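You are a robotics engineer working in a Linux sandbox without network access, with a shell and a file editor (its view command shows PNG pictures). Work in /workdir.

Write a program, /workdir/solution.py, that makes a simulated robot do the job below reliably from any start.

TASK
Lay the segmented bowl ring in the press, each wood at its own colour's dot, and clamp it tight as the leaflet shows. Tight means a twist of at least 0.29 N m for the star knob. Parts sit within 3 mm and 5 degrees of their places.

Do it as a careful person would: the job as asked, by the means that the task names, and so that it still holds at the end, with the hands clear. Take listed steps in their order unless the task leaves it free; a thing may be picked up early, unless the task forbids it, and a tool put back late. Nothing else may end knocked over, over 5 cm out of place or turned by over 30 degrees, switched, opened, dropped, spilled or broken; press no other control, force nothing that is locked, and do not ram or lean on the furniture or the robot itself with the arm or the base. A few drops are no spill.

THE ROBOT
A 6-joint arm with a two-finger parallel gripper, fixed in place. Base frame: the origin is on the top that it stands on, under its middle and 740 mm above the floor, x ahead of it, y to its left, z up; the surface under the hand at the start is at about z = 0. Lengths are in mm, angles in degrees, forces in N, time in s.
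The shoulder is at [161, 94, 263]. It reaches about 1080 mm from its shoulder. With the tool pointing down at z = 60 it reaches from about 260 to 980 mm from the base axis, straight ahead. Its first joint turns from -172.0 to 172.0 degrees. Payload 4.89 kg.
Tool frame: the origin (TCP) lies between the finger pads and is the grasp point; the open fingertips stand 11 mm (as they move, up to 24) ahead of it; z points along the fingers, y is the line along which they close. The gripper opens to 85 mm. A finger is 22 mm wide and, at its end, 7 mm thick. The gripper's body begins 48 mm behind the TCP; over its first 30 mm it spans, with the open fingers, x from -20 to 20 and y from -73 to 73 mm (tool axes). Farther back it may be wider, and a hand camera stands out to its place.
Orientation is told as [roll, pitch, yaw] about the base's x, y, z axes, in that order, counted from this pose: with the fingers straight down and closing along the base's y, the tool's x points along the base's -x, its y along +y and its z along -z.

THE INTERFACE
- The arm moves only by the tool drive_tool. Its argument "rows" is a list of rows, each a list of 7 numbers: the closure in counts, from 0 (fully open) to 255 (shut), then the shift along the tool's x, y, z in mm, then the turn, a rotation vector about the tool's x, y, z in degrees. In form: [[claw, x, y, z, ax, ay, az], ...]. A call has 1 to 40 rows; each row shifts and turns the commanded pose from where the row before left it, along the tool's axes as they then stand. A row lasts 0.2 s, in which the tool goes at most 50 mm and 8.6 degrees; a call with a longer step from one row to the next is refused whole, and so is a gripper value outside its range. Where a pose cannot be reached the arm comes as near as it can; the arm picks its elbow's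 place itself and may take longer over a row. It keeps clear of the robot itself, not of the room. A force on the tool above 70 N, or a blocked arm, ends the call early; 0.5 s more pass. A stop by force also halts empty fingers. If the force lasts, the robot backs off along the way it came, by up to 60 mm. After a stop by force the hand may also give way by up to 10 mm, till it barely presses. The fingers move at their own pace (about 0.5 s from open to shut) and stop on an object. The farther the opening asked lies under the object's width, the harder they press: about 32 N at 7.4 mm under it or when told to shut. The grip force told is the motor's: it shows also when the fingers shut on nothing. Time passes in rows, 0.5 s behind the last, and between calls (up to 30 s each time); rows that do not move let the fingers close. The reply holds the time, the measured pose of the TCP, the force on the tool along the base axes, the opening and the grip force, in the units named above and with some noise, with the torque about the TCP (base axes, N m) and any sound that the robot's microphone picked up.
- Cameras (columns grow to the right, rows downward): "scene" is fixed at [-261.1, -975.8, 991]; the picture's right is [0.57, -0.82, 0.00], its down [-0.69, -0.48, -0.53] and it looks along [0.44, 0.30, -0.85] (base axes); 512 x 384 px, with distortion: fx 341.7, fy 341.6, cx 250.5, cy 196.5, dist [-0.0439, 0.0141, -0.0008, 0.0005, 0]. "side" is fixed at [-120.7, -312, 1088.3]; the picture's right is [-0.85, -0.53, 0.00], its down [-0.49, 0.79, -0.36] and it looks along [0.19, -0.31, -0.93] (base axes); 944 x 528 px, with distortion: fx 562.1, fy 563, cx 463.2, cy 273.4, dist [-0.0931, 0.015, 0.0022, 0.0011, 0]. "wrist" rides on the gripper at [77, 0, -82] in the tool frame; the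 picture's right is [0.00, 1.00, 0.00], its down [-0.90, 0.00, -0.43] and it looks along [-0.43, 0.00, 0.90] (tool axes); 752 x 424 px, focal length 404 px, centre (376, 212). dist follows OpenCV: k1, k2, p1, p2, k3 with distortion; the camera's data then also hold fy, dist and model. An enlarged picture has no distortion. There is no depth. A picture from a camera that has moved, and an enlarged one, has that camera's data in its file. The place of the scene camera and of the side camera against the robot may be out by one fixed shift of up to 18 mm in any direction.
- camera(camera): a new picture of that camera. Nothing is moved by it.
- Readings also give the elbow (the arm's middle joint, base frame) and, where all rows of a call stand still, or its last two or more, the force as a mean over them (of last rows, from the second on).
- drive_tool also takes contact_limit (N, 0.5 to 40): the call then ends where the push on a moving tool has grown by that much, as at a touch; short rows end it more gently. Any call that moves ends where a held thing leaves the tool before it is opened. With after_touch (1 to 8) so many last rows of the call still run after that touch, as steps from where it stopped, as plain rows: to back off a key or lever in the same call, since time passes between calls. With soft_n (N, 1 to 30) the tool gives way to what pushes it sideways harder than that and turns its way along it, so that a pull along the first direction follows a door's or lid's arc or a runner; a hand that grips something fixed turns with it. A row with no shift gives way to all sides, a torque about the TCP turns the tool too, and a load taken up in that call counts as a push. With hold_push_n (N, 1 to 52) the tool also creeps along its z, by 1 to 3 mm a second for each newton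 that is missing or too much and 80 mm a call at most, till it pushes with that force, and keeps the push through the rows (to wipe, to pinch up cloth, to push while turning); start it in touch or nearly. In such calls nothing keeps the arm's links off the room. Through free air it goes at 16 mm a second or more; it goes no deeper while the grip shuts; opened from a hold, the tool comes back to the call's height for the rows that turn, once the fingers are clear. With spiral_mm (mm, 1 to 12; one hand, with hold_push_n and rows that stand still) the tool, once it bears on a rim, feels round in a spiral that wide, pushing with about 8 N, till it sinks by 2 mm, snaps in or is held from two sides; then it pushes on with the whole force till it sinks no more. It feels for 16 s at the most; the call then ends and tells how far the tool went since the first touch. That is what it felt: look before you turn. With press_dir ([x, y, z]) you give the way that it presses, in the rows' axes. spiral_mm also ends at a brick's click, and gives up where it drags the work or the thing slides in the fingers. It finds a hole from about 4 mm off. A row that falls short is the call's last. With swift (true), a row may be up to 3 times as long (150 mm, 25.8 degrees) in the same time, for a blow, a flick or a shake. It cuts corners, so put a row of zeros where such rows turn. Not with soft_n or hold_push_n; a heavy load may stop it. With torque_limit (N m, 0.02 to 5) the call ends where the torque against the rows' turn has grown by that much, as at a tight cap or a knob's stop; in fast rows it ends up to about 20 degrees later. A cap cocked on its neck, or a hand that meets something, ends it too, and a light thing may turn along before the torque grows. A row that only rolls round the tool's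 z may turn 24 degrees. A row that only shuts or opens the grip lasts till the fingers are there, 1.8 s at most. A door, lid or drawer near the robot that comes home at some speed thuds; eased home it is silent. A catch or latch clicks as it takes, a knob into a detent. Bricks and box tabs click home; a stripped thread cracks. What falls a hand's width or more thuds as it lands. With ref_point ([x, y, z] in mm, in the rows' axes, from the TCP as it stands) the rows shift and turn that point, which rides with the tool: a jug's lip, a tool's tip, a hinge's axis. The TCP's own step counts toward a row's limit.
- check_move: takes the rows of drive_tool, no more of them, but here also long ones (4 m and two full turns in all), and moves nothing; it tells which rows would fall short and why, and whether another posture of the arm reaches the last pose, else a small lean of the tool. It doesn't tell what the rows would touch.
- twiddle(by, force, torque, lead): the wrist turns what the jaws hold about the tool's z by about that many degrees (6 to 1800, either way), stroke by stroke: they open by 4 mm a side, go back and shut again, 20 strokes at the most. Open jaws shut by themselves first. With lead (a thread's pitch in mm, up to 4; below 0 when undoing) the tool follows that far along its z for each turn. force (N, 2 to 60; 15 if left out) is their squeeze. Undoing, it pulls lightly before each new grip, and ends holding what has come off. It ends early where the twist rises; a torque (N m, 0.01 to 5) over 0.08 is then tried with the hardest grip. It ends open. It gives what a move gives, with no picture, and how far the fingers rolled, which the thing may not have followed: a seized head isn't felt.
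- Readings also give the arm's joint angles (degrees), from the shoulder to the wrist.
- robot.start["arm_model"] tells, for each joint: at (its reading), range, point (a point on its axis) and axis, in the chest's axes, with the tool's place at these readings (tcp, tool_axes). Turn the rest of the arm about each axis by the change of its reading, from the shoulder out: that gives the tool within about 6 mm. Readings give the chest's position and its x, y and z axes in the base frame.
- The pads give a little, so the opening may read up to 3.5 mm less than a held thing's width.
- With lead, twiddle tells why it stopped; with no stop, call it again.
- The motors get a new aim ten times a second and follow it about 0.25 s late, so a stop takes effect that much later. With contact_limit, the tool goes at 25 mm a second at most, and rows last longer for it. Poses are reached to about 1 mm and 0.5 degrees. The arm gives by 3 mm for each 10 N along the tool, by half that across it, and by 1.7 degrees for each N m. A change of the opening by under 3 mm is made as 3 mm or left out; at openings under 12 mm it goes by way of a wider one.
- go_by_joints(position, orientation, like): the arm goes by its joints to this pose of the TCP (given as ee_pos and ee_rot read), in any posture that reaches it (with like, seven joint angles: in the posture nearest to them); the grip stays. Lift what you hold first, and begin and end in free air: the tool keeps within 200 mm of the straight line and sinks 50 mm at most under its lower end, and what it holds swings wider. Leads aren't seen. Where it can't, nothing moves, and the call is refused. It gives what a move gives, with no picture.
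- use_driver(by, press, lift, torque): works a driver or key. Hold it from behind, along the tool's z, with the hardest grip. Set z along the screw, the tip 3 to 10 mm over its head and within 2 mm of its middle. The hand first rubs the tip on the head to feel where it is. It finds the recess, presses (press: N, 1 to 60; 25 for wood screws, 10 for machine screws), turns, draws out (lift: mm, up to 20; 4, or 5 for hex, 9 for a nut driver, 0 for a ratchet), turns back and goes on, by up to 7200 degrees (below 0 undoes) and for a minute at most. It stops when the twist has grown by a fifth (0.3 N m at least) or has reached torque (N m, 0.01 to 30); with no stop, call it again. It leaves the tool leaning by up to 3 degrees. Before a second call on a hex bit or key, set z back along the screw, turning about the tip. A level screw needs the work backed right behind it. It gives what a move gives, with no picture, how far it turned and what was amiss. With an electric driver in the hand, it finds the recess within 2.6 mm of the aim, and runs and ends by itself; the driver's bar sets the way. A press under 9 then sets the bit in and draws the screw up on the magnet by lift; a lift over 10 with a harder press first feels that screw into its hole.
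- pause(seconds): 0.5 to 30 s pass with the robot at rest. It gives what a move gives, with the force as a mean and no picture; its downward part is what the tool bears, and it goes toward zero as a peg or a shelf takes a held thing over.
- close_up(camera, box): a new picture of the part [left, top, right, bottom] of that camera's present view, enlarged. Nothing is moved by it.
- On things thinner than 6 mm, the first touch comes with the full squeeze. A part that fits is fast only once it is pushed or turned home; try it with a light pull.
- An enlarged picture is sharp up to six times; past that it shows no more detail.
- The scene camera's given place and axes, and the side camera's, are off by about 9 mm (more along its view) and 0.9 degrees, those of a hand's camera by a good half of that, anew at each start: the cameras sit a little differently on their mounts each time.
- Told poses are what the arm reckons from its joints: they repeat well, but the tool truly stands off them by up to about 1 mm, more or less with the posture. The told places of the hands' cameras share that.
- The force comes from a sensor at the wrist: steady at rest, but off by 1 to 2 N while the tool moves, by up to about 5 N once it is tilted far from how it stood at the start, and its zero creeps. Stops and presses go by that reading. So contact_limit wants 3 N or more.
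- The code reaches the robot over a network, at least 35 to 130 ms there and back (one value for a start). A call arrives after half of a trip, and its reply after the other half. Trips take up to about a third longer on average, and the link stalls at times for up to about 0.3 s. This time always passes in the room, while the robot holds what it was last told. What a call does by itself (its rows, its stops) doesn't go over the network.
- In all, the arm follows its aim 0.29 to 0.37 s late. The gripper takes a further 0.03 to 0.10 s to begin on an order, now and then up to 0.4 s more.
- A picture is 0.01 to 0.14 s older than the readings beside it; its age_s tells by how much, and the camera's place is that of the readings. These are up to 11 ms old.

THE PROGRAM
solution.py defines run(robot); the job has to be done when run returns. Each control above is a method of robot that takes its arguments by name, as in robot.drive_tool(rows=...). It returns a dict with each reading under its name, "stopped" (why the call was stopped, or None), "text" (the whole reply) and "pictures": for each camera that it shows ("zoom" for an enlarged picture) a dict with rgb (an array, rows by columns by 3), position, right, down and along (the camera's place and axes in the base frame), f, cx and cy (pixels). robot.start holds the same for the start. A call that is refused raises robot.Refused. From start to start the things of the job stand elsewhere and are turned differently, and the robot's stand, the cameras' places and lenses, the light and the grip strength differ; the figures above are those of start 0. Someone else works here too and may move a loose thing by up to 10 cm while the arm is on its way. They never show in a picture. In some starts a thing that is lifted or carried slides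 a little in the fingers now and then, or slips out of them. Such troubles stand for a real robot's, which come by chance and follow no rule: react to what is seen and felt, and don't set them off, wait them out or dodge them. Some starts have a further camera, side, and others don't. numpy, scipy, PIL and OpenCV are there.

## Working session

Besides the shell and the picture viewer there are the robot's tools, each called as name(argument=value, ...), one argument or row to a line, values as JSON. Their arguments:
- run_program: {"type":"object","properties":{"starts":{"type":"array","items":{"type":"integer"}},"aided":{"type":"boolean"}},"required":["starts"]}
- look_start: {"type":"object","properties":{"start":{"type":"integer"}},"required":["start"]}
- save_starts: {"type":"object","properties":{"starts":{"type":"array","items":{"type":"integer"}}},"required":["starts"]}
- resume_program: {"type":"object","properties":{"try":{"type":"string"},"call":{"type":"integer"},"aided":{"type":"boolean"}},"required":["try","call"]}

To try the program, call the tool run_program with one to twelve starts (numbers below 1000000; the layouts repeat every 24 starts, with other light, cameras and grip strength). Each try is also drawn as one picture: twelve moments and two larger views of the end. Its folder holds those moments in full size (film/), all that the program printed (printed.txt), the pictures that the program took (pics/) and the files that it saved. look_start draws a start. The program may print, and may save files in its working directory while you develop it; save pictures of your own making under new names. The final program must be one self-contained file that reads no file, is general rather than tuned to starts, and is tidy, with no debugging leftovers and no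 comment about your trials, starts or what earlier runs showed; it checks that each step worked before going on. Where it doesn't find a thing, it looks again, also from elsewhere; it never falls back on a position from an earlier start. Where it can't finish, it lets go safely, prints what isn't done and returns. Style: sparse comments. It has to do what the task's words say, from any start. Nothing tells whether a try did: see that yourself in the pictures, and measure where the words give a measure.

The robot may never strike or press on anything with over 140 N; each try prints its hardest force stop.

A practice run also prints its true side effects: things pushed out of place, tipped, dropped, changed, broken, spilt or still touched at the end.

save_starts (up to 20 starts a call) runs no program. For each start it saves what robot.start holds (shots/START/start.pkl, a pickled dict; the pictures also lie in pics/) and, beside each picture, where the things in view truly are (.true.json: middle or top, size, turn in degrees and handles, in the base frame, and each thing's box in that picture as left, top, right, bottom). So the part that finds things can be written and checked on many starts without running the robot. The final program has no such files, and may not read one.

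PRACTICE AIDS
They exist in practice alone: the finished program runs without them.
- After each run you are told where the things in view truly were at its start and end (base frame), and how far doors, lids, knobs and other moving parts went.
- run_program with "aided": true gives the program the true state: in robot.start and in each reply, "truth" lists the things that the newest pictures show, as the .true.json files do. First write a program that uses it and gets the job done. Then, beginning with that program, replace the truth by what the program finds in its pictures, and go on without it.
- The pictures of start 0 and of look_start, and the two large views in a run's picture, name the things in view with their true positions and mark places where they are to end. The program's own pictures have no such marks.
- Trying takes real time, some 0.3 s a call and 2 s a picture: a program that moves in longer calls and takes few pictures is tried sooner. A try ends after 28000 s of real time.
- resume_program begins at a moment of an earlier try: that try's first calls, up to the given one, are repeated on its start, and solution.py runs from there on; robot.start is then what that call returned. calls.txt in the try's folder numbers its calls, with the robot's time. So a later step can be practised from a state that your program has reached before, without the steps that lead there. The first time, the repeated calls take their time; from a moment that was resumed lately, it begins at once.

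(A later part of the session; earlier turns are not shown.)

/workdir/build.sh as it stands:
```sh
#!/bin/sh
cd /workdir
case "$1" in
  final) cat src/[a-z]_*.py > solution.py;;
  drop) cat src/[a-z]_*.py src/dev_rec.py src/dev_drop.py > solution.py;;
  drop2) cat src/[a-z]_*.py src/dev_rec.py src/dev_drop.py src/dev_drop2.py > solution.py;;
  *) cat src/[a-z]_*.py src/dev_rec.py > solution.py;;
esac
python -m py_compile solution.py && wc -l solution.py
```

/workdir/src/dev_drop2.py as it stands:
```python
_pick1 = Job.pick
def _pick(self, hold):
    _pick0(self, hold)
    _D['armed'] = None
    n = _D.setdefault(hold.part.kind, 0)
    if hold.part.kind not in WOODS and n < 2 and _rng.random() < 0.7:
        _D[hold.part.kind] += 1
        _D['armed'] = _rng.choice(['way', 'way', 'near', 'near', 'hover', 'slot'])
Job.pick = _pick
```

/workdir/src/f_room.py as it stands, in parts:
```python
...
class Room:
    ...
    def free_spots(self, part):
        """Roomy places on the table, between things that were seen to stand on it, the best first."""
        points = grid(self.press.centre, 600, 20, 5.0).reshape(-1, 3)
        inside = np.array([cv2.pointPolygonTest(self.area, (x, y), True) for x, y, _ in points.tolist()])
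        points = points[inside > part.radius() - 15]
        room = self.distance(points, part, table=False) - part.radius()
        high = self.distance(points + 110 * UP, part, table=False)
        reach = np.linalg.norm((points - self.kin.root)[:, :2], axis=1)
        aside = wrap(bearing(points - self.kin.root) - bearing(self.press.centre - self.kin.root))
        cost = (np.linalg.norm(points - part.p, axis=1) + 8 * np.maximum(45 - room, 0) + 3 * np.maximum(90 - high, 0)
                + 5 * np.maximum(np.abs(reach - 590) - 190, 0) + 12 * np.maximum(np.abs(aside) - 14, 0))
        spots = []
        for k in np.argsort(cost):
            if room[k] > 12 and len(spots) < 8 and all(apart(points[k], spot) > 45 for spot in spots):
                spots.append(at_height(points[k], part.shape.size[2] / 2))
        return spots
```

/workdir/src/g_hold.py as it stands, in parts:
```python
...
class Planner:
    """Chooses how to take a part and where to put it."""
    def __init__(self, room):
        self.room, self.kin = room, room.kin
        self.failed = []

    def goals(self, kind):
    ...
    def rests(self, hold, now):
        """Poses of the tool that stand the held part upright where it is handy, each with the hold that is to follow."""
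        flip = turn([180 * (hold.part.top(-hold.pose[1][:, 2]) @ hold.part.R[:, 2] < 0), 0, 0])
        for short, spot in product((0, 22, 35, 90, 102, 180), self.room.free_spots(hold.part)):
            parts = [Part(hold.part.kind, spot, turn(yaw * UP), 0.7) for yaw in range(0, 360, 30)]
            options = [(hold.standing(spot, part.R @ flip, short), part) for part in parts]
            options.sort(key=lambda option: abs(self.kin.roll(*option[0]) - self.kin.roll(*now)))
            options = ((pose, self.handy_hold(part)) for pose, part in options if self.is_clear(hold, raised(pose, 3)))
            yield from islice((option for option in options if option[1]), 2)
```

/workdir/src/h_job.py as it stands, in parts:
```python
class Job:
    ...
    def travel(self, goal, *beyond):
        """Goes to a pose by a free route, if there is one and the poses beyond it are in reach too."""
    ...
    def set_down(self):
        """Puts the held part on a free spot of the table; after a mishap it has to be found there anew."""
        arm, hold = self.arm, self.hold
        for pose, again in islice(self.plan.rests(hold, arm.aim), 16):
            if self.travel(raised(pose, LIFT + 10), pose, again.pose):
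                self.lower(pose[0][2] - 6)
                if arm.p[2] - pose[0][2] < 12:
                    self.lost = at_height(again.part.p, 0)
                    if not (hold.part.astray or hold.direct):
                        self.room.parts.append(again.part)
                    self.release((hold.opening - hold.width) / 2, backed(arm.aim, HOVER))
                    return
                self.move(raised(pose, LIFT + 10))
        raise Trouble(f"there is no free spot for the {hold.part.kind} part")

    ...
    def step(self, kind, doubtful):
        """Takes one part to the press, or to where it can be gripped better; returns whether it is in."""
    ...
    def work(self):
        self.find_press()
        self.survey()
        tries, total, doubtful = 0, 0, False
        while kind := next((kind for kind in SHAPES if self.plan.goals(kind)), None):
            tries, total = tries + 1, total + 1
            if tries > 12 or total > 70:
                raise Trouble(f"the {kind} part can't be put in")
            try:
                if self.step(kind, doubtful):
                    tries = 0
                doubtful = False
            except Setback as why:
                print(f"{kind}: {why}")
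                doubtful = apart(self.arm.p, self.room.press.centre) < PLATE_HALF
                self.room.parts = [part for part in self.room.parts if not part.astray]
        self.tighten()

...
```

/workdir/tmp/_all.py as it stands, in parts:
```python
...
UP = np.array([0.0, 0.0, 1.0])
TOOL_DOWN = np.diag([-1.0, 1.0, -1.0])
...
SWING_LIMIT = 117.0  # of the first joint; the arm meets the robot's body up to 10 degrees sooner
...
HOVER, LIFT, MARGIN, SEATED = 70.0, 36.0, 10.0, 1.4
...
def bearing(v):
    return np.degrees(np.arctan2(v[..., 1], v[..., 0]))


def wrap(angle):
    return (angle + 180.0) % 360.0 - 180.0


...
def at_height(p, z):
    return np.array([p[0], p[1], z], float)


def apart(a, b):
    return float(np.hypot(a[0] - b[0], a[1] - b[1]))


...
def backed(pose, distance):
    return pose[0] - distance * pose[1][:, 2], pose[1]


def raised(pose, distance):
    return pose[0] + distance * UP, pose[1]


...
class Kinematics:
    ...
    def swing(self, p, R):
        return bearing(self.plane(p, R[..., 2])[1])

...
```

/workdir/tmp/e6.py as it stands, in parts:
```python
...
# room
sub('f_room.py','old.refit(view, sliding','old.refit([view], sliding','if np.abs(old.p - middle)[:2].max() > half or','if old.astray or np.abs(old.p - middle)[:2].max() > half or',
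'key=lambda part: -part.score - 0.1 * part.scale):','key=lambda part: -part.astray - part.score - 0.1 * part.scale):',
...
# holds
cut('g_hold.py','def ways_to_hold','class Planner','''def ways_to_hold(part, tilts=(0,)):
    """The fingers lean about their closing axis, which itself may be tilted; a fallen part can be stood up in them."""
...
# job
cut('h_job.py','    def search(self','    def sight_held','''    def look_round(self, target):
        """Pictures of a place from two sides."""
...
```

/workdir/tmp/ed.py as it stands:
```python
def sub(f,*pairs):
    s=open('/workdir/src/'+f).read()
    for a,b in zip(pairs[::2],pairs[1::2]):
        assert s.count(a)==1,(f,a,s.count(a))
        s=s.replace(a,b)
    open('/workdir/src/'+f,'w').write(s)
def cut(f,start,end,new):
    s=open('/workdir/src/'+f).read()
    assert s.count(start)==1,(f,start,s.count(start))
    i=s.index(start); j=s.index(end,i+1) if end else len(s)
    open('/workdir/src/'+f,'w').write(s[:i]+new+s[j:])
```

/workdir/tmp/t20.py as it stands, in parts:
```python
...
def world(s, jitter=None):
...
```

```bash
cd /workdir; grep -n "check_move\|knob\|collar" runs/030_start115/log.txt | grep -v "fit\|survey" | cut -c1-330 | sed -n 1,50p; cat tmp/lib.py; grep -h check_move runs/030*/log.txt runs/028*/log.txt | cut -c1-260 | head -60
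```

```text
14:[29 37s] notice -> [disc[ 278.2 -306.3   16. ] y0 s0.80; knob[  24.6 -440.8   12. ] y39 s0.75; collar[ 104.  -484.4    5. ] y0 s0.60; maple[ 193.3 -735.5   11. ] y74 s0.63] 
15:[29 37s] notice -> [disc[ 278.  -307.3   16. ] y0 s0.82; knob[  24.8 -441.6   12. ] y39 s0.79] 
19:[35 67s] notice -> [collar[ 103.4 -483.7    5. ] y0 s0.73; knob[  65.3 -715.2   12. ] y43 s0.46; padauk[ 366.7 -744.9   11. ] y67 s0.77; padauk[ 217.3 -812.9   11. ] y-46 s0.74; padauk[  82.7 -650.7   11. ] y84 s0.74; walnut[ 265.  -988.5   11. ] y-171 s0.67; maple[ 192.8 -735.2   11. ] y72 s0.67; maple[ 292.2 -865.3   11. ] 
21:[38 76s] notice -> [disc[ 277.5 -307.2   16. ] y0 s0.80; knob[  24.  -441.8   12. ] y39 s0.75; collar[ 103.2 -485.2    5. ] y0 s0.60; padauk[ 217.1 -813.1   11. ] y-46 s0.73; padauk[  82.2 -651.6   11. ] y84 s0.73; walnut[  49. -702.   11.] y73 s0.68; walnut[  -2.  -851.3   11. ] y-92 s0.62; maple[ 193.  -736.5   11. ] y76 s0
47:[69 132s] notice -> [collar[ 103.7 -484.2    5. ] y0 s0.65; padauk[ 217.6 -812.7   11. ] y-45 s0.73; padauk[  69.1 -578.5   11. ] y83 s0.73; walnut[  49.8 -700.8   11. ] y74 s0.66; maple[ 291.6 -757.7   11. ] y142 s0.61; maple[ 194.5 -735.8   11. ] y73 s0.61] 
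51:[72 146s] notice -> [collar[ 104.  -483.9    5. ] y0 s0.75; knob[  25.2 -440.    12. ] y39 s0.63; padauk[  69.  -578.7   11. ] y83 s0.73; walnut[  50.  -700.9   11. ] y74 s0.72] 
287:[350 541s] notice -> [collar[ 104.4 -484.8    5. ] y0 s0.65] 
288:[350 541s] approach collar -> Hold(collar[ 104.4 -484.8    5. ] y0 s0.65 tcp[ 104.4 -484.8   25.6] lean0 w34/50 direct=True) true-est [-0.4 -1.2  0. ] yaw 39 tilt 0
300:[363 559s] check_move would fall short: row 5 (row 5: the arm would meet the robot's body; short by 57.0 mm and 0.0 degrees; no clear posture reaches the last pose from here; it does with the tool turned by [14.0, 6.0, 0.0] degrees about the base axes)
301:[364 559s] check_move would fall short: row 5 (row 5: the arm would meet the robot's body; short by 57.0 mm and 0.0 degrees; no clear posture reaches the last pose from here; it does with the tool turned by [14.0, 6.0, 0.0] degrees about the base axes)
302:[365 559s] check_move would fall short: row 5 (row 5: the arm would meet the robot's body; short by 57.0 mm and 0.0 degrees; no clear posture reaches the last pose from here; it does with the tool turned by [14.0, 6.0, 0.0] degrees about the base axes)
303:[366 559s] check_move would fall short: row 5 (row 5: the arm would meet the robot's body; short by 57.0 mm and 0.0 degrees; no clear posture reaches the last pose from here; it does with the tool turned by [-9.0, 12.0, 0.0] degrees about the base axes)
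304:[367 559s] check_move would fall short: row 5 (row 5: the arm would meet the robot's body; short by 57.0 mm and 0.0 degrees; no clear posture reaches the last pose from here; it does with the tool turned by [-9.0, 12.0, 0.0] degrees about the base axes)
305:[368 559s] check_move would fall short: row 5 (row 5: the arm would meet the robot's body; short by 57.0 mm and 0.0 degrees; no clear posture reaches the last pose from here; it does with the tool turned by [-9.0, 12.0, 0.0] degrees about the base axes)
306:[369 559s] check_move would fall short: row 5 (row 5: the arm would meet the robot's body; short by 57.0 mm and 0.0 degrees; no clear posture reaches the last pose from here; it does with the tool turned by [9.0, 12.0, 0.0] degrees about the base axes)
307:[370 559s] check_move would fall short: row 5 (row 5: the arm would meet the robot's body; short by 57.0 mm and 0.0 degrees; no clear posture reaches the last pose from here; it does with the tool turned by [9.0, 12.0, 0.0] degrees about the base axes)
308:[371 559s] check_move would fall short: row 5 (row 5: the arm would meet the robot's body; short by 57.0 mm and 0.0 degrees; no clear posture reaches the last pose from here; it does with the tool turned by [9.0, 12.0, 0.0] degrees about the base axes)
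309:[372 559s] check_move would fall short: row 5 (row 5: the arm would meet the robot's body; short by 57.0 mm and 0.0 degrees; no clear posture reaches the last pose from here; it does with the tool turned by [-2.0, 15.0, 0.0] degrees about the base axes)
310:[373 559s] check_move would fall short: row 5 (row 5: the arm would meet the robot's body; short by 57.0 mm and 0.0 degrees; no clear posture reaches the last pose from here; it does with the tool turned by [-2.0, 15.0, 0.0] degrees about the base axes)
311:[374 559s] check_move would fall short: row 5 (row 5: the arm would meet the robot's body; short by 57.0 mm and 0.0 degrees; no clear posture reaches the last pose from here; it does with the tool turned by [-2.0, 15.0, 0.0] degrees about the base axes)
313:[377 564s] notice -> [knob[  26.  -441.3   12. ] y40 s0.66] 
314:[377 564s] approach knob -> Hold(knob[  26.  -441.3   12. ] y40 s0.66 tcp[  27.5 -443.2   28.5] lean12 w50/66 direct=False) true-est [ 0.  -0.7  0. ] yaw -30 tilt 0
320:[388 581s] check_move would fall short: row 2 (row 2: the arm would meet the robot's body; short by 31.0 mm and 0.0 degrees; another posture of the arm reaches the last pose)
321:[389 581s] check_move would fall short: row 3 (row 3: the arm would meet the robot's body; short by 31.0 mm and 0.0 degrees; another posture of the arm reaches the last pose)
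322:[390 581s] check_move would fall short: row 3 (row 3: the arm would meet the robot's body; short by 29.0 mm and 0.0 degrees; another posture of the arm reaches the last pose)
323:[391 581s] check_move would fall short: row 3 (row 3: the arm would meet the robot's body; short by 31.0 mm and 0.0 degrees; another posture of the arm reaches the last pose)
324:[392 581s] check_move would fall short: row 3 (row 3: the arm would meet the robot's body; short by 31.0 mm and 0.0 degrees; another posture of the arm reaches the last pose)
325:[393 581s] check_move would fall short: row 3 (row 3: the arm would meet the robot's body; short by 29.0 mm and 0.0 degrees; another posture of the arm reaches the last pose)
326:[394 581s] check_move would fall short: row 3 (row 3: the arm would meet the robot's body; short by 29.0 mm and 0.0 degrees; another posture of the arm reaches the last pose)
327:[395 581s] check_move would fall short: row 3 (row 3: the arm would meet the robot's body; short by 31.0 mm and 0.0 degrees; another posture of the arm reaches the last pose)
328:[396 581s] check_move would fall short: row 3 (row 3: the arm would meet the robot's body; short by 29.0 mm and 0.0 degrees; another posture of the arm reaches the last pose)
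329:[397 581s] check_move would fall short: row 4 (row 4: the arm would meet the robot's body; short by 31.0 mm and 0.0 degrees; another posture of the arm reaches the last pose)
330:[398 581s] check_move would fall short: row 5 (row 5: the arm would meet the robot's body; short by 31.0 mm and 0.0 degrees; another posture of the arm reaches the last pose)
331:[399 581s] check_move would fall short: row 5 (row 5: the arm would meet the robot's body; short by 29.0 mm and 0.0 degrees; another posture of the arm reaches the last pose)
332:[400 581s] check_move would fall short: row 4 (row 4: the arm would meet the robot's body; short by 31.0 mm and 0.0 degrees; another posture of the arm reaches the last pose)
333:[401 581s] check_move would fall short: row 5 (row 5: the arm would meet the robot's body; short by 31.0 mm and 0.0 degrees; another posture of the arm reaches the last pose)
334:[402 581s] check_move would fall short: row 5 (row 5: the arm would meet the robot's body; short by 31.0 mm and 0.0 degrees; another posture of the arm reaches the last pose)
336:[405 586s] notice -> [knob[  49.6 -448.4   12. ] y30 s0.73] 
337:[405 586s] approach knob -> Hold(knob[  49.6 -448.4   12. ] y30 s0.73 tcp[  51.7 -447.1   28.5] lean12 w50/66 direct=False) true-est [ 0.4 -0.6  0. ] yaw -30 tilt 0
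344:[418 605s] notice -> [knob[  50.4 -449.5   12. ] y30 s0.73] 
345:[418 605s] approach knob -> Hold(knob[  50.4 -449.5   12. ] y30 s0.73 tcp[  52.5 -448.3   28.5] lean12 w50/66 direct=False) true-est [-0.4 -0.5  0. ] yaw -30 tilt 0
352:[431 623s] notice -> [knob[  49.2 -448.9   12. ] y30 s0.74] 
353:[431 623s] approach knob -> Hold(knob[  49.2 -448.9   12. ] y30 s0.74 tcp[  51.3 -447.7   28.5] lean12 w50/66 direct=False) true-est [-0.2 -1.1  0. ] yaw -30 tilt 0
360:[445 642s] notice -> [knob[  49.1 -449.5   12. ] y30 s0.74] 
361:[445 642s] approach knob -> Hold(knob[  49.1 -449.5   12. ] y30 s0.74 tcp[  51.2 -448.3   28.5] lean12 w50/66 direct=False) true-est [ 0.9 -0.5  0. ] yaw -30 tilt 0
368:[458 660s] notice -> [knob[  49.8 -448.8   12. ] y31 s0.73] 
369:[458 660s] approach knob -> Hold(knob[  49.8 -448.8   12. ] y31 s0.73 tcp[  51.9 -447.6   28.5] lean12 w50/66 direct=False) true-est [ 0.2 -1.2  0. ] yaw -30 tilt 0
376:[471 677s] notice -> [knob[  49.8 -448.9   12. ] y30 s0.74] 
377:[471 677s] approach knob -> Hold(knob[  49.8 -448.9   12. ] y30 s0.74 tcp[  51.9 -447.7   28.5] lean12 w50/66 direct=False) true-est [ 0.2 -1.1  0. ] yaw -30 tilt 0
384:[486 698s] notice -> [knob[  50.1 -449.1   12. ] y30 s0.74] 
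import glob, pickle, sys, time
import numpy as np, cv2
np.set_printoptions(precision=2, suppress=True, linewidth=180)
_src = ''.join(open(f).read() for f in sorted(glob.glob('/workdir/src/[a-z]_*.py')))
open('/workdir/tmp/_all.py','w').write(_src)
exec(compile(_src, '/workdir/tmp/_all.py', 'exec'))
def load(f, mount=None):
    d = pickle.load(open(f, 'rb'))
    rgb = cv2.imdecode(np.frombuffer(d['png'], np.uint8), 1)
    v = View(dict(rgb=rgb, f=d['f'], cx=d['c'][0], cy=d['c'][1], position=[0,0,0], right=[1,0,0], down=[0,1,0], along=[0,0,1]), d['tool'], d['opening'])
    v.mount(d['mount'] if mount is None else mount); v.meta = d
    return v
def show(view, scale=1):
    im = view.rgb.astype(np.uint8)[..., ::-1].copy()
    return cv2.resize(im, None, fx=scale, fy=scale, interpolation=cv2.INTER_CUBIC) if scale != 1 else im
def poly(im, px, col=(0,255,0), scale=1, closed=True):
    cv2.polylines(im, [np.round(((np.asarray(px)+0.5)*scale-0.5)*16).astype(np.int32)], closed, col, 1, cv2.LINE_AA, 4)
def tile(ims, cols, out='/workdir/tmp/a.png'):
    H=max(i.shape[0] for i in ims); W=max(i.shape[1] for i in ims)
    ims=[np.pad(i,((0,H-i.shape[0]),(0,W-i.shape[1]),(0,0))) for i in ims]
    while len(ims)%cols: ims.append(ims[0]*0)
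    cv2.imwrite(out,np.vstack([np.hstack(ims[i:i+cols]) for i in range(0,len(ims),cols)]))
def dataset(s):
    mount, pv = pickle.load(open('/workdir/tmp/cal.pkl','rb'))[s]
    press = Press.__new__(Press); vars(press).update(pv)
    known = pickle.load(open(f'/workdir/runs/008_start{s}/known.pkl','rb'))[0]
    return [load(f, mount) for f in sorted(glob.glob(f'/workdir/runs/008_start{s}/v_*.pkl'))], press, list(known.values())
def overlay(v, part, scale=3, half=190, gamma=0.6, centre=None):
    im=(255*(show(v,scale)/255)**gamma).astype(np.uint8); sh=part.shape
    rays=(v.p-part.p)@part.R-sh.points; f=(np.einsum('ni,nfi->nf',rays,sh.faces)>0).sum(1)
    for q,k in zip(v.project(part.outline()),f):
        if k: cv2.circle(im,tuple(np.round((q+0.5)*scale-0.5).astype(int).tolist()),1,(0,255,0) if k==1 else (255,128,0),-1)
    c=((v.project(part.p) if centre is None else np.array(centre))*scale).astype(int); im=np.pad(im,((half,half),(half,half),(0,0)))
    c=np.clip(c,0,[im.shape[1]-2*half,im.shape[0]-2*half])
    return im[c[1]:c[1]+2*half,c[0]:c[0]+2*half]
[1 0s] check_move would fall short: row 2, 3 (row 2: the arm would meet the robot's body; short by 69.0 mm and 0.0 degrees; another posture of the arm reaches the last pose)
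[315 464s] check_move would fall short: row 3, 4 (row 3: the arm would meet the robot's body; short by 8.0 mm and 1.0 degrees; no clear posture reaches the last pose from here; it does with the tool turned by [13.0, 7.0, 0.0] degrees about the base axes)
[316 464s] check_move would fall short: row 4, 5 (row 4: the arm would meet the robot's body; short by 8.0 mm and 1.0 degrees; no clear posture reaches the last pose from here; it does with the tool turned by [13.0, 7.0, 0.0] degrees about the base axes)
[317 464s] check_move would fall short: row 4, 5 (row 4: the arm would meet the robot's body; short by 8.0 mm and 1.0 degrees; no clear posture reaches the last pose from here; it does with the tool turned by [13.0, 7.0, 0.0] degrees about the base axes)
[318 464s] check_move would fall short: row 3, 4 (row 3: the arm would meet the robot's body; short by 8.0 mm and 0.0 degrees; no clear posture reaches the last pose from here; it does with the tool turned by [8.0, 13.0, 0.0] degrees about the base axes)
[319 464s] check_move would fall short: row 4, 5 (row 4: the arm would meet the robot's body; short by 8.0 mm and 0.0 degrees; no clear posture reaches the last pose from here; it does with the tool turned by [8.0, 13.0, 0.0] degrees about the base axes)
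[320 464s] check_move would fall short: row 4, 5 (row 4: the arm would meet the robot's body; short by 8.0 mm and 0.0 degrees; no clear posture reaches the last pose from here; it does with the tool turned by [8.0, 13.0, 0.0] degrees about the base axes)
[321 464s] check_move would fall short: row 3, 4 (row 3: the arm would meet the robot's body; short by 8.0 mm and 2.0 degrees; no clear posture reaches the last pose from here; it does with the tool turned by [15.0, 0.0, 0.0] degrees about the base axes)
[322 464s] check_move would fall short: row 4, 5 (row 4: the arm would meet the robot's body; short by 8.0 mm and 2.0 degrees; no clear posture reaches the last pose from here; it does with the tool turned by [15.0, 0.0, 0.0] degrees about the base axes)
[323 464s] check_move would fall short: row 4, 5 (row 4: the arm would meet the robot's body; short by 8.0 mm and 2.0 degrees; no clear posture reaches the last pose from here; it does with the tool turned by [15.0, 0.0, 0.0] degrees about the base axes)
[324 464s] check_move would fall short: row 3, 4 (row 3: the arm would meet the robot's body; short by 8.0 mm and 1.0 degrees; no clear posture reaches the last pose from here; it does with the tool turned by [0.0, 15.0, 0.0] degrees about the base axes)
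[325 464s] check_move would fall short: row 4, 5 (row 4: the arm would meet the robot's body; short by 8.0 mm and 1.0 degrees; no clear posture reaches the last pose from here; it does with the tool turned by [0.0, 15.0, 0.0] degrees about the base axes)
[326 464s] check_move would fall short: row 4, 5 (row 4: the arm would meet the robot's body; short by 8.0 mm and 1.0 degrees; no clear posture reaches the last pose from here; it does with the tool turned by [0.0, 15.0, 0.0] degrees about the base axes)
[327 464s] check_move would fall short: row 4, 5 (row 4: the arm would meet the robot's body; short by 8.0 mm and 3.0 degrees; no clear posture reaches the last pose from here; it does with the tool turned by [13.0, -8.0, 0.0] degrees about the base axes)
[328 464s] check_move would fall short: row 4, 5 (row 4: the arm would meet the robot's body; short by 8.0 mm and 3.0 degrees; no clear posture reaches the last pose from here; it does with the tool turned by [13.0, -8.0, 0.0] degrees about the base axes)
[329 464s] check_move would fall short: row 5, 6 (row 5: the arm would meet the robot's body; short by 7.0 mm and 3.0 degrees; no clear posture reaches the last pose from here; it does with the tool turned by [13.0, -8.0, 0.0] degrees about the base axes)
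[363 559s] check_move would fall short: row 5 (row 5: the arm would meet the robot's body; short by 57.0 mm and 0.0 degrees; no clear posture reaches the last pose from here; it does with the tool turned by [14.0, 6.0, 0.0] degrees about the base axes)
[364 559s] check_move would fall short: row 5 (row 5: the arm would meet the robot's body; short by 57.0 mm and 0.0 degrees; no clear posture reaches the last pose from here; it does with the tool turned by [14.0, 6.0, 0.0] degrees about the base axes)
[365 559s] check_move would fall short: row 5 (row 5: the arm would meet the robot's body; short by 57.0 mm and 0.0 degrees; no clear posture reaches the last pose from here; it does with the tool turned by [14.0, 6.0, 0.0] degrees about the base axes)
[366 559s] check_move would fall short: row 5 (row 5: the arm would meet the robot's body; short by 57.0 mm and 0.0 degrees; no clear posture reaches the last pose from here; it does with the tool turned by [-9.0, 12.0, 0.0] degrees about the base axes)
[367 559s] check_move would fall short: row 5 (row 5: the arm would meet the robot's body; short by 57.0 mm and 0.0 degrees; no clear posture reaches the last pose from here; it does with the tool turned by [-9.0, 12.0, 0.0] degrees about the base axes)
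[368 559s] check_move would fall short: row 5 (row 5: the arm would meet the robot's body; short by 57.0 mm and 0.0 degrees; no clear posture reaches the last pose from here; it does with the tool turned by [-9.0, 12.0, 0.0] degrees about the base axes)
[369 559s] check_move would fall short: row 5 (row 5: the arm would meet the robot's body; short by 57.0 mm and 0.0 degrees; no clear posture reaches the last pose from here; it does with the tool turned by [9.0, 12.0, 0.0] degrees about the base axes)
[370 559s] check_move would fall short: row 5 (row 5: the arm would meet the robot's body; short by 57.0 mm and 0.0 degrees; no clear posture reaches the last pose from here; it does with the tool turned by [9.0, 12.0, 0.0] degrees about the base axes)
[371 559s] check_move would fall short: row 5 (row 5: the arm would meet the robot's body; short by 57.0 mm and 0.0 degrees; no clear posture reaches the last pose from here; it does with the tool turned by [9.0, 12.0, 0.0] degrees about the base axes)
[372 559s] check_move would fall short: row 5 (row 5: the arm would meet the robot's body; short by 57.0 mm and 0.0 degrees; no clear posture reaches the last pose from here; it does with the tool turned by [-2.0, 15.0, 0.0] degrees about the base axes)
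[373 559s] check_move would fall short: row 5 (row 5: the arm would meet the robot's body; short by 57.0 mm and 0.0 degrees; no clear posture reaches the last pose from here; it does with the tool turned by [-2.0, 15.0, 0.0] degrees about the base axes)
[374 559s] check_move would fall short: row 5 (row 5: the arm would meet the robot's body; short by 57.0 mm and 0.0 degrees; no clear posture reaches the last pose from here; it does with the tool turned by [-2.0, 15.0, 0.0] degrees about the base axes)
[388 581s] check_move would fall short: row 2 (row 2: the arm would meet the robot's body; short by 31.0 mm and 0.0 degrees; another posture of the arm reaches the last pose)
[389 581s] check_move would fall short: row 3 (row 3: the arm would meet the robot's body; short by 31.0 mm and 0.0 degrees; another posture of the arm reaches the last pose)
[390 581s] check_move would fall short: row 3 (row 3: the arm would meet the robot's body; short by 29.0 mm and 0.0 degrees; another posture of the arm reaches the last pose)
[391 581s] check_move would fall short: row 3 (row 3: the arm would meet the robot's body; short by 31.0 mm and 0.0 degrees; another posture of the arm reaches the last pose)
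[392 581s] check_move would fall short: row 3 (row 3: the arm would meet the robot's body; short by 31.0 mm and 0.0 degrees; another posture of the arm reaches the last pose)
[393 581s] check_move would fall short: row 3 (row 3: the arm would meet the robot's body; short by 29.0 mm and 0.0 degrees; another posture of the arm reaches the last pose)
[394 581s] check_move would fall short: row 3 (row 3: the arm would meet the robot's body; short by 29.0 mm and 0.0 degrees; another posture of the arm reaches the last pose)
[395 581s] check_move would fall short: row 3 (row 3: the arm would meet the robot's body; short by 31.0 mm and 0.0 degrees; another posture of the arm reaches the last pose)
[396 581s] check_move would fall short: row 3 (row 3: the arm would meet the robot's body; short by 29.0 mm and 0.0 degrees; another posture of the arm reaches the last pose)
[397 581s] check_move would fall short: row 4 (row 4: the arm would meet the robot's body; short by 31.0 mm and 0.0 degrees; another posture of the arm reaches the last pose)
[398 581s] check_move would fall short: row 5 (row 5: the arm would meet the robot's body; short by 31.0 mm and 0.0 degrees; another posture of the arm reaches the last pose)
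[399 581s] check_move would fall short: row 5 (row 5: the arm would meet the robot's body; short by 29.0 mm and 0.0 degrees; another posture of the arm reaches the last pose)
[400 581s] check_move would fall short: row 4 (row 4: the arm would meet the robot's body; short by 31.0 mm and 0.0 degrees; another posture of the arm reaches the last pose)
[401 581s] check_move would fall short: row 5 (row 5: the arm would meet the robot's body; short by 31.0 mm and 0.0 degrees; another posture of the arm reaches the last pose)
[402 581s] check_move would fall short: row 5 (row 5: the arm would meet the robot's body; short by 31.0 mm and 0.0 degrees; another posture of the arm reaches the last pose)
[322 508s] check_move would fall short: row 5 (row 5: the arm would meet the robot's body; short by 26.0 mm and 0.0 degrees; no clear posture reaches the last pose from here; it does with the tool turned by [9.0, 11.0, 3.0] degrees about the base axes)
[323 508s] check_move would fall short: row 5 (row 5: the arm would meet the robot's body; short by 26.0 mm and 0.0 degrees; no clear posture reaches the last pose from here; it does with the tool turned by [9.0, 11.0, 3.0] degrees about the base axes)
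[324 508s] check_move would fall short: row 5 (row 5: the arm would meet the robot's body; short by 26.0 mm and 0.0 degrees; no clear posture reaches the last pose from here; it does with the tool turned by [9.0, 11.0, 3.0] degrees about the base axes)
[294 442s] check_move would fall short: row 5 (row 5: the arm would meet the robot's body; short by 20.0 mm and 0.0 degrees; no clear posture reaches the last pose from here; it does with the tool turned by [4.0, 14.0, 3.0] degrees about the base axes)
[295 442s] check_move would fall short: row 5 (row 5: the arm would meet the robot's body; short by 20.0 mm and 0.0 degrees; no clear posture reaches the last pose from here; it does with the tool turned by [4.0, 14.0, 3.0] degrees about the base axes)
[296 442s] check_move would fall short: row 5 (row 5: the arm would meet the robot's body; short by 20.0 mm and 0.0 degrees; no clear posture reaches the last pose from here; it does with the tool turned by [4.0, 14.0, 3.0] degrees about the base axes)
[319 492s] check_move would fall short: row 4, 5 (row 4: the arm would meet the robot's body; short by 28.0 mm and 3.0 degrees; no clear posture reaches the last pose from here; it does with the tool turned by [9.0, 12.0, 3.0] degrees about the base axes)
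[320 492s] check_move would fall short: row 4, 5 (row 4: the arm would meet the robot's body; short by 27.0 mm and 3.0 degrees; no clear posture reaches the last pose from here; it does with the tool turned by [9.0, 12.0, 3.0] degrees about the base axes)
[321 492s] check_move would fall short: row 4, 5 (row 4: the arm would meet the robot's body; short by 29.0 mm and 3.0 degrees; no clear posture reaches the last pose from here; it does with the tool turned by [9.0, 12.0, 3.0] degrees about the base axes)
[350 552s] check_move would fall short: row 4 (row 4: the arm would meet the robot's body; short by 63.0 mm and 0.0 degrees; no clear posture reaches the last pose from here; it does with the tool turned by [12.0, 9.0, 0.0] degrees about the base axes)
[351 552s] check_move would fall short: row 5 (row 5: the arm would meet the robot's body; short by 64.0 mm and 0.0 degrees; no clear posture reaches the last pose from here; it does with the tool turned by [12.0, 9.0, 0.0] degrees about the base axes)
[352 552s] check_move would fall short: row 5 (row 5: the arm would meet the robot's body; short by 64.0 mm and 0.0 degrees; no clear posture reaches the last pose from here; it does with the tool turned by [12.0, 9.0, 0.0] degrees about the base axes)
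[353 552s] check_move would fall short: row 4 (row 4: the arm would meet the robot's body; short by 64.0 mm and 0.0 degrees; no clear posture reaches the last pose from here; it does with the tool turned by [15.0, 2.0, 0.0] degrees about the base axes)
[354 552s] check_move would fall short: row 5 (row 5: the arm would meet the robot's body; short by 64.0 mm and 0.0 degrees; no clear posture reaches the last pose from here; it does with the tool turned by [15.0, 2.0, 0.0] degrees about the base axes)
[355 552s] check_move would fall short: row 5 (row 5: the arm would meet the robot's body; short by 64.0 mm and 0.0 degrees; no clear posture reaches the last pose from here; it does with the tool turned by [15.0, 2.0, 0.0] degrees about the base axes)
[356 552s] check_move would fall short: row 4 (row 4: the arm would meet the robot's body; short by 64.0 mm and 0.0 degrees; no clear posture reaches the last pose from here; it does with the tool turned by [6.0, 14.0, 0.0] degrees about the base axes)
[357 552s] check_move would fall short: row 5 (row 5: the arm would meet the robot's body; short by 64.0 mm and 0.0 degrees; no clear posture reaches the last pose from here; it does with the tool turned by [6.0, 14.0, 0.0] degrees about the base axes)
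```

```bash
cd /workdir/tmp; cat > t42.py <<'E'
from t20 import *
for s in range(24):
    room=world(s); kin=room.kin
    sw=[(p.kind,round(float(kin.swing(p.p+20*UP,TOOL_DOWN)))) for p in room.parts]
    print(s, room.press.centre, round(float(kin.swing(room.press.centre+20*UP,TOOL_DOWN))), [x for x in sw if abs(x[1])>101])
kin=world(19).kin
for p in ((26,-442,28),(50,-449,28),(104,-484,25)): print(p, kin.swing(np.array(p,float),TOOL_DOWN), kin.root)
E
python t42.py
```

```text
0 [ 250. -540.    0.] -84 [('collar', -104), ('knob', -111)]
1 [ 300. -440.    0.] -77 [('knob', -117)]
2 [ 250. -590.    0.] -85 [('padauk', -102), ('collar', -106), ('knob', -105)]
3 [ 300. -540.    0.] -79 [('collar', -103), ('knob', -116)]
4 [ 300. -540.    0.] -79 []
5 [ 300. -490.    0.] -78 []
6 [ 300. -490.    0.] -78 [('walnut', -103)]
7 [ 250. -540.    0.] -84 [('maple', -104), ('walnut', -103), ('collar', -108), ('knob', -106)]
8 [ 300. -490.    0.] -78 [('knob', -106)]
9 [ 628. -206.    0.] -33 []
10 [ 300. -440.    0.] -77 [('knob', -110)]
11 [ 250. -540.    0.] -84 [('walnut', -103), ('padauk', -103), ('collar', -105)]
12 [ 300. -440.    0.] -77 [('collar', -103)]
13 [ 300. -440.    0.] -77 [('padauk', -103), ('collar', -109)]
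14 [ 592. -239.    0.] -37 []
15 [ 300. -540.    0.] -79 [('walnut', -107), ('knob', -106)]
16 [ 250. -590.    0.] -85 [('padauk', -104), ('knob', -102)]
17 [ 300. -440.    0.] -77 [('collar', -106)]
18 [ 300. -490.    0.] -78 [('collar', -107)]
19 [ 250. -590.    0.] -85 [('walnut', -102), ('walnut', -103), ('knob', -112)]
20 [ 664. -242.    0.] -34 []
21 [ 300. -540.    0.] -79 [('collar', -106)]
22 [ 250. -590.    0.] -85 [('walnut', -102), ('collar', -107)]
23 [ 250. -540.    0.] -84 [('walnut', -109), ('padauk', -108), ('knob', -113)]
(26, -442, 28) -111.99519143877961 [ 60.   0. 263.]
(50, -449, 28) -108.63760356152737 [ 60.   0. 263.]
(104, -484, 25) -100.81265754740568 [ 60.   0. 263.]
```

```bash
cd /workdir/tmp; cat > e.py <<'E'
from ed import *
sub('f_room.py', """        aside = wrap(bearing(points - self.kin.root) - bearing(self.press.centre - self.kin.root))
        cost = (np.linalg.norm(points - part.p, axis=1) + 8 * np.maximum(45 - room, 0) + 3 * np.maximum(90 - high, 0)
                + 5 * np.maximum(np.abs(reach - 590) - 190, 0) + 12 * np.maximum(np.abs(aside) - 14, 0))
""", """        aside = wrap(bearing(points - self.kin.root) - bearing(self.press.centre - self.kin.root))
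        spare = SWING_LIMIT - np.abs(self.kin.swing(points, TOOL_DOWN))
        cost = (np.linalg.norm(points - part.p, axis=1) + 8 * np.maximum(45 - room, 0) + 3 * np.maximum(90 - high, 0)
                + 5 * np.maximum(np.abs(reach - 590) - 190, 0) + 12 * np.maximum(np.abs(aside) - 14, 0)
                + 100 * np.maximum(MARGIN + 5 - spare, 0))
""")
sub('g_hold.py', "        self.failed = []\n", "        self.failed, self.rested = [], []\n",
"""        for short, spot in product((0, 22, 35, 90, 102, 180), self.room.free_spots(hold.part)):
""", """        spots = sorted(self.room.free_spots(hold.part), key=lambda spot: sum(apart(spot, p) < 30 for p in self.rested))
        for short, spot in product((0, 22, 35, 90, 102, 180), spots):
""")
sub('h_job.py', "            if self.travel(raised(pose, LIFT + 10), pose, again.pose):\n",
"            if self.travel(raised(pose, LIFT + 10), pose, again.pose, backed(again.pose, HOVER)):\n",
"""                    self.lost = at_height(again.part.p, 0)
""", """                    self.lost = at_height(again.part.p, 0)
                    self.plan.rested.append(self.lost)
""")
sub('h_job.py', """                if self.step(kind, doubtful):
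                    tries = 0
""", """                if self.step(kind, doubtful):
                    tries, self.plan.rested = 0, []
""")
E
python e.py; cat > t43.py <<'E'
from t20 import *
for s in (1,3,19,23,0,10):
    room=world(s); kin=room.kin; plan=Planner(room)
    knob=[p for p in room.parts if p.kind=='knob'][0]
    room.parts=[]
    print(s, knob.p, [(sp[:2].round().tolist(), round(float(kin.swing(sp,TOOL_DOWN)))) for sp in room.free_spots(knob)])
E
python t43.py; (python t20.py 0 1 2 3 4 5 6 7 8 9 10 11 > o1.txt & python t20.py 12 13 14 15 16 17 18 19 20 21 22 23 > o2.txt; wait); cat o1.txt o2.txt
```

```text
1 [  72. -274.   12.] [([120.0, -400.0], -101), ([120.0, -460.0], -99), ([220.0, -640.0], -88), ([280.0, -640.0], -82), ([380.0, -240.0], -56), ([340.0, -640.0], -77), ([240.0, -700.0], -86), ([180.0, -680.0], -91)]
3 [  17. -397.   12.] [([100.0, -460.0], -102), ([120.0, -400.0], -101), ([100.0, -520.0], -100), ([280.0, -340.0], -76), ([100.0, -580.0], -99), ([220.0, -360.0], -86), ([100.0, -640.0], -98), ([340.0, -340.0], -68)]
19 [  26. -442.   12.] [([150.0, -390.0], -97), ([210.0, -390.0], -88), ([270.0, -390.0], -79), ([70.0, -590.0], -102), ([50.0, -690.0], -102), ([270.0, -330.0], -78), ([110.0, -430.0], -101), ([90.0, -510.0], -102)]
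23 [  15. -441.   12.] [([270.0, -340.0], -78), ([70.0, -600.0], -102), ([130.0, -740.0], -95), ([50.0, -700.0], -102), ([210.0, -360.0], -87), ([190.0, -740.0], -90), ([90.0, -500.0], -102), ([70.0, -760.0], -99)]
0 [ 109. -242.   12.] [([270.0, -340.0], -78), ([210.0, -340.0], -87), ([330.0, -340.0], -69), ([150.0, -340.0], -98), ([350.0, -280.0], -63), ([390.0, -340.0], -62), ([290.0, -280.0], -72), ([230.0, -280.0], -83)]
10 [  70. -362.   12.] [([120.0, -400.0], -101), ([100.0, -460.0], -102), ([100.0, -520.0], -100), ([220.0, -640.0], -88), ([100.0, -580.0], -99), ([280.0, -640.0], -82), ([160.0, -640.0], -93), ([240.0, -700.0], -86)]
0 p p P22/24 p w w w m m m m m M42/44 m d c K12/50 k 4s
1 p p p w w W12/24 w m m m m M12/24 m M42/45 m d c K12/50 k 6s
2 p p P22/24 p w W22/24 w W22/44 w m m m m m M12/24 m d c k 5s
3 p p P12/24 p w w W0/24 w m m m ^ m M22/24 m M32/45 m d c k 6s
4 p p P32/24 p w w W32/24 w m m m m m M32/24 ^ m d c k 5s
5 p p P12/24 p w w W12/24 w m m m m m M22/44 m d c K12/50 k 5s
6 p p p w w W12/24 w m m m m m M22/24 m d C12/34 c k 5s
7 p p p w w W12/24 w m m m m m M12/44 m d c K12/50 k 3s
8 ^ p p P12/24 p w w w m m m m m m d c k 3s
9 p p p w w W42/44 w m m m m m M32/24 m d c k 3s
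10 p p p w w w m m m m m m d C22/34 c k 3s
11 p p P0/44 p w w W32/33 w m m m m m M22/24 m d c K12/50 k 3s
12 p p p w w w m m m m m m d c k 3s
13 p p p w w w m m m m m (3s) ^ M22/33 m d C12/34 c K22/50 k 6s
14 p p p w W22/24 w W12/44 w m m m m m M12/24 ^ m D12/46 d c k 4s
15 p p P22/24 p w w W12/44 w m m m m m M42/44 m d c k 4s
16 p p P22/24 p w w W22/24 w m m m m M12/24 m M22/33 m d c k 5s
17 p p p w w w m m m m m m d C12/34 c K32/50 k 5s
18 p p P42/24 p w w W12/24 w m m m m m' M24/44 m d c k 4s
19 p p p' w w W22/24 w m m m m M22/24 m M0/44 m d c k 3s
20 p p P42/44 p w w W42/24 w m m m M12/24 m M12/24 m M22/24 m d c k 4s
21 p p P12/24 p w W12/24 w W22/24 w m m m m m M42/44 m d c k 3s
22 p p P12/24 p w w w m m m m m M22/24 m d c K12/50 k 3s
23 p p ^ p w w W22/24 w m m m m m M22/44 m D12/46 d c k 3s
```

```bash
cd /workdir; ./build.sh
```

```text
1646 solution.py
```

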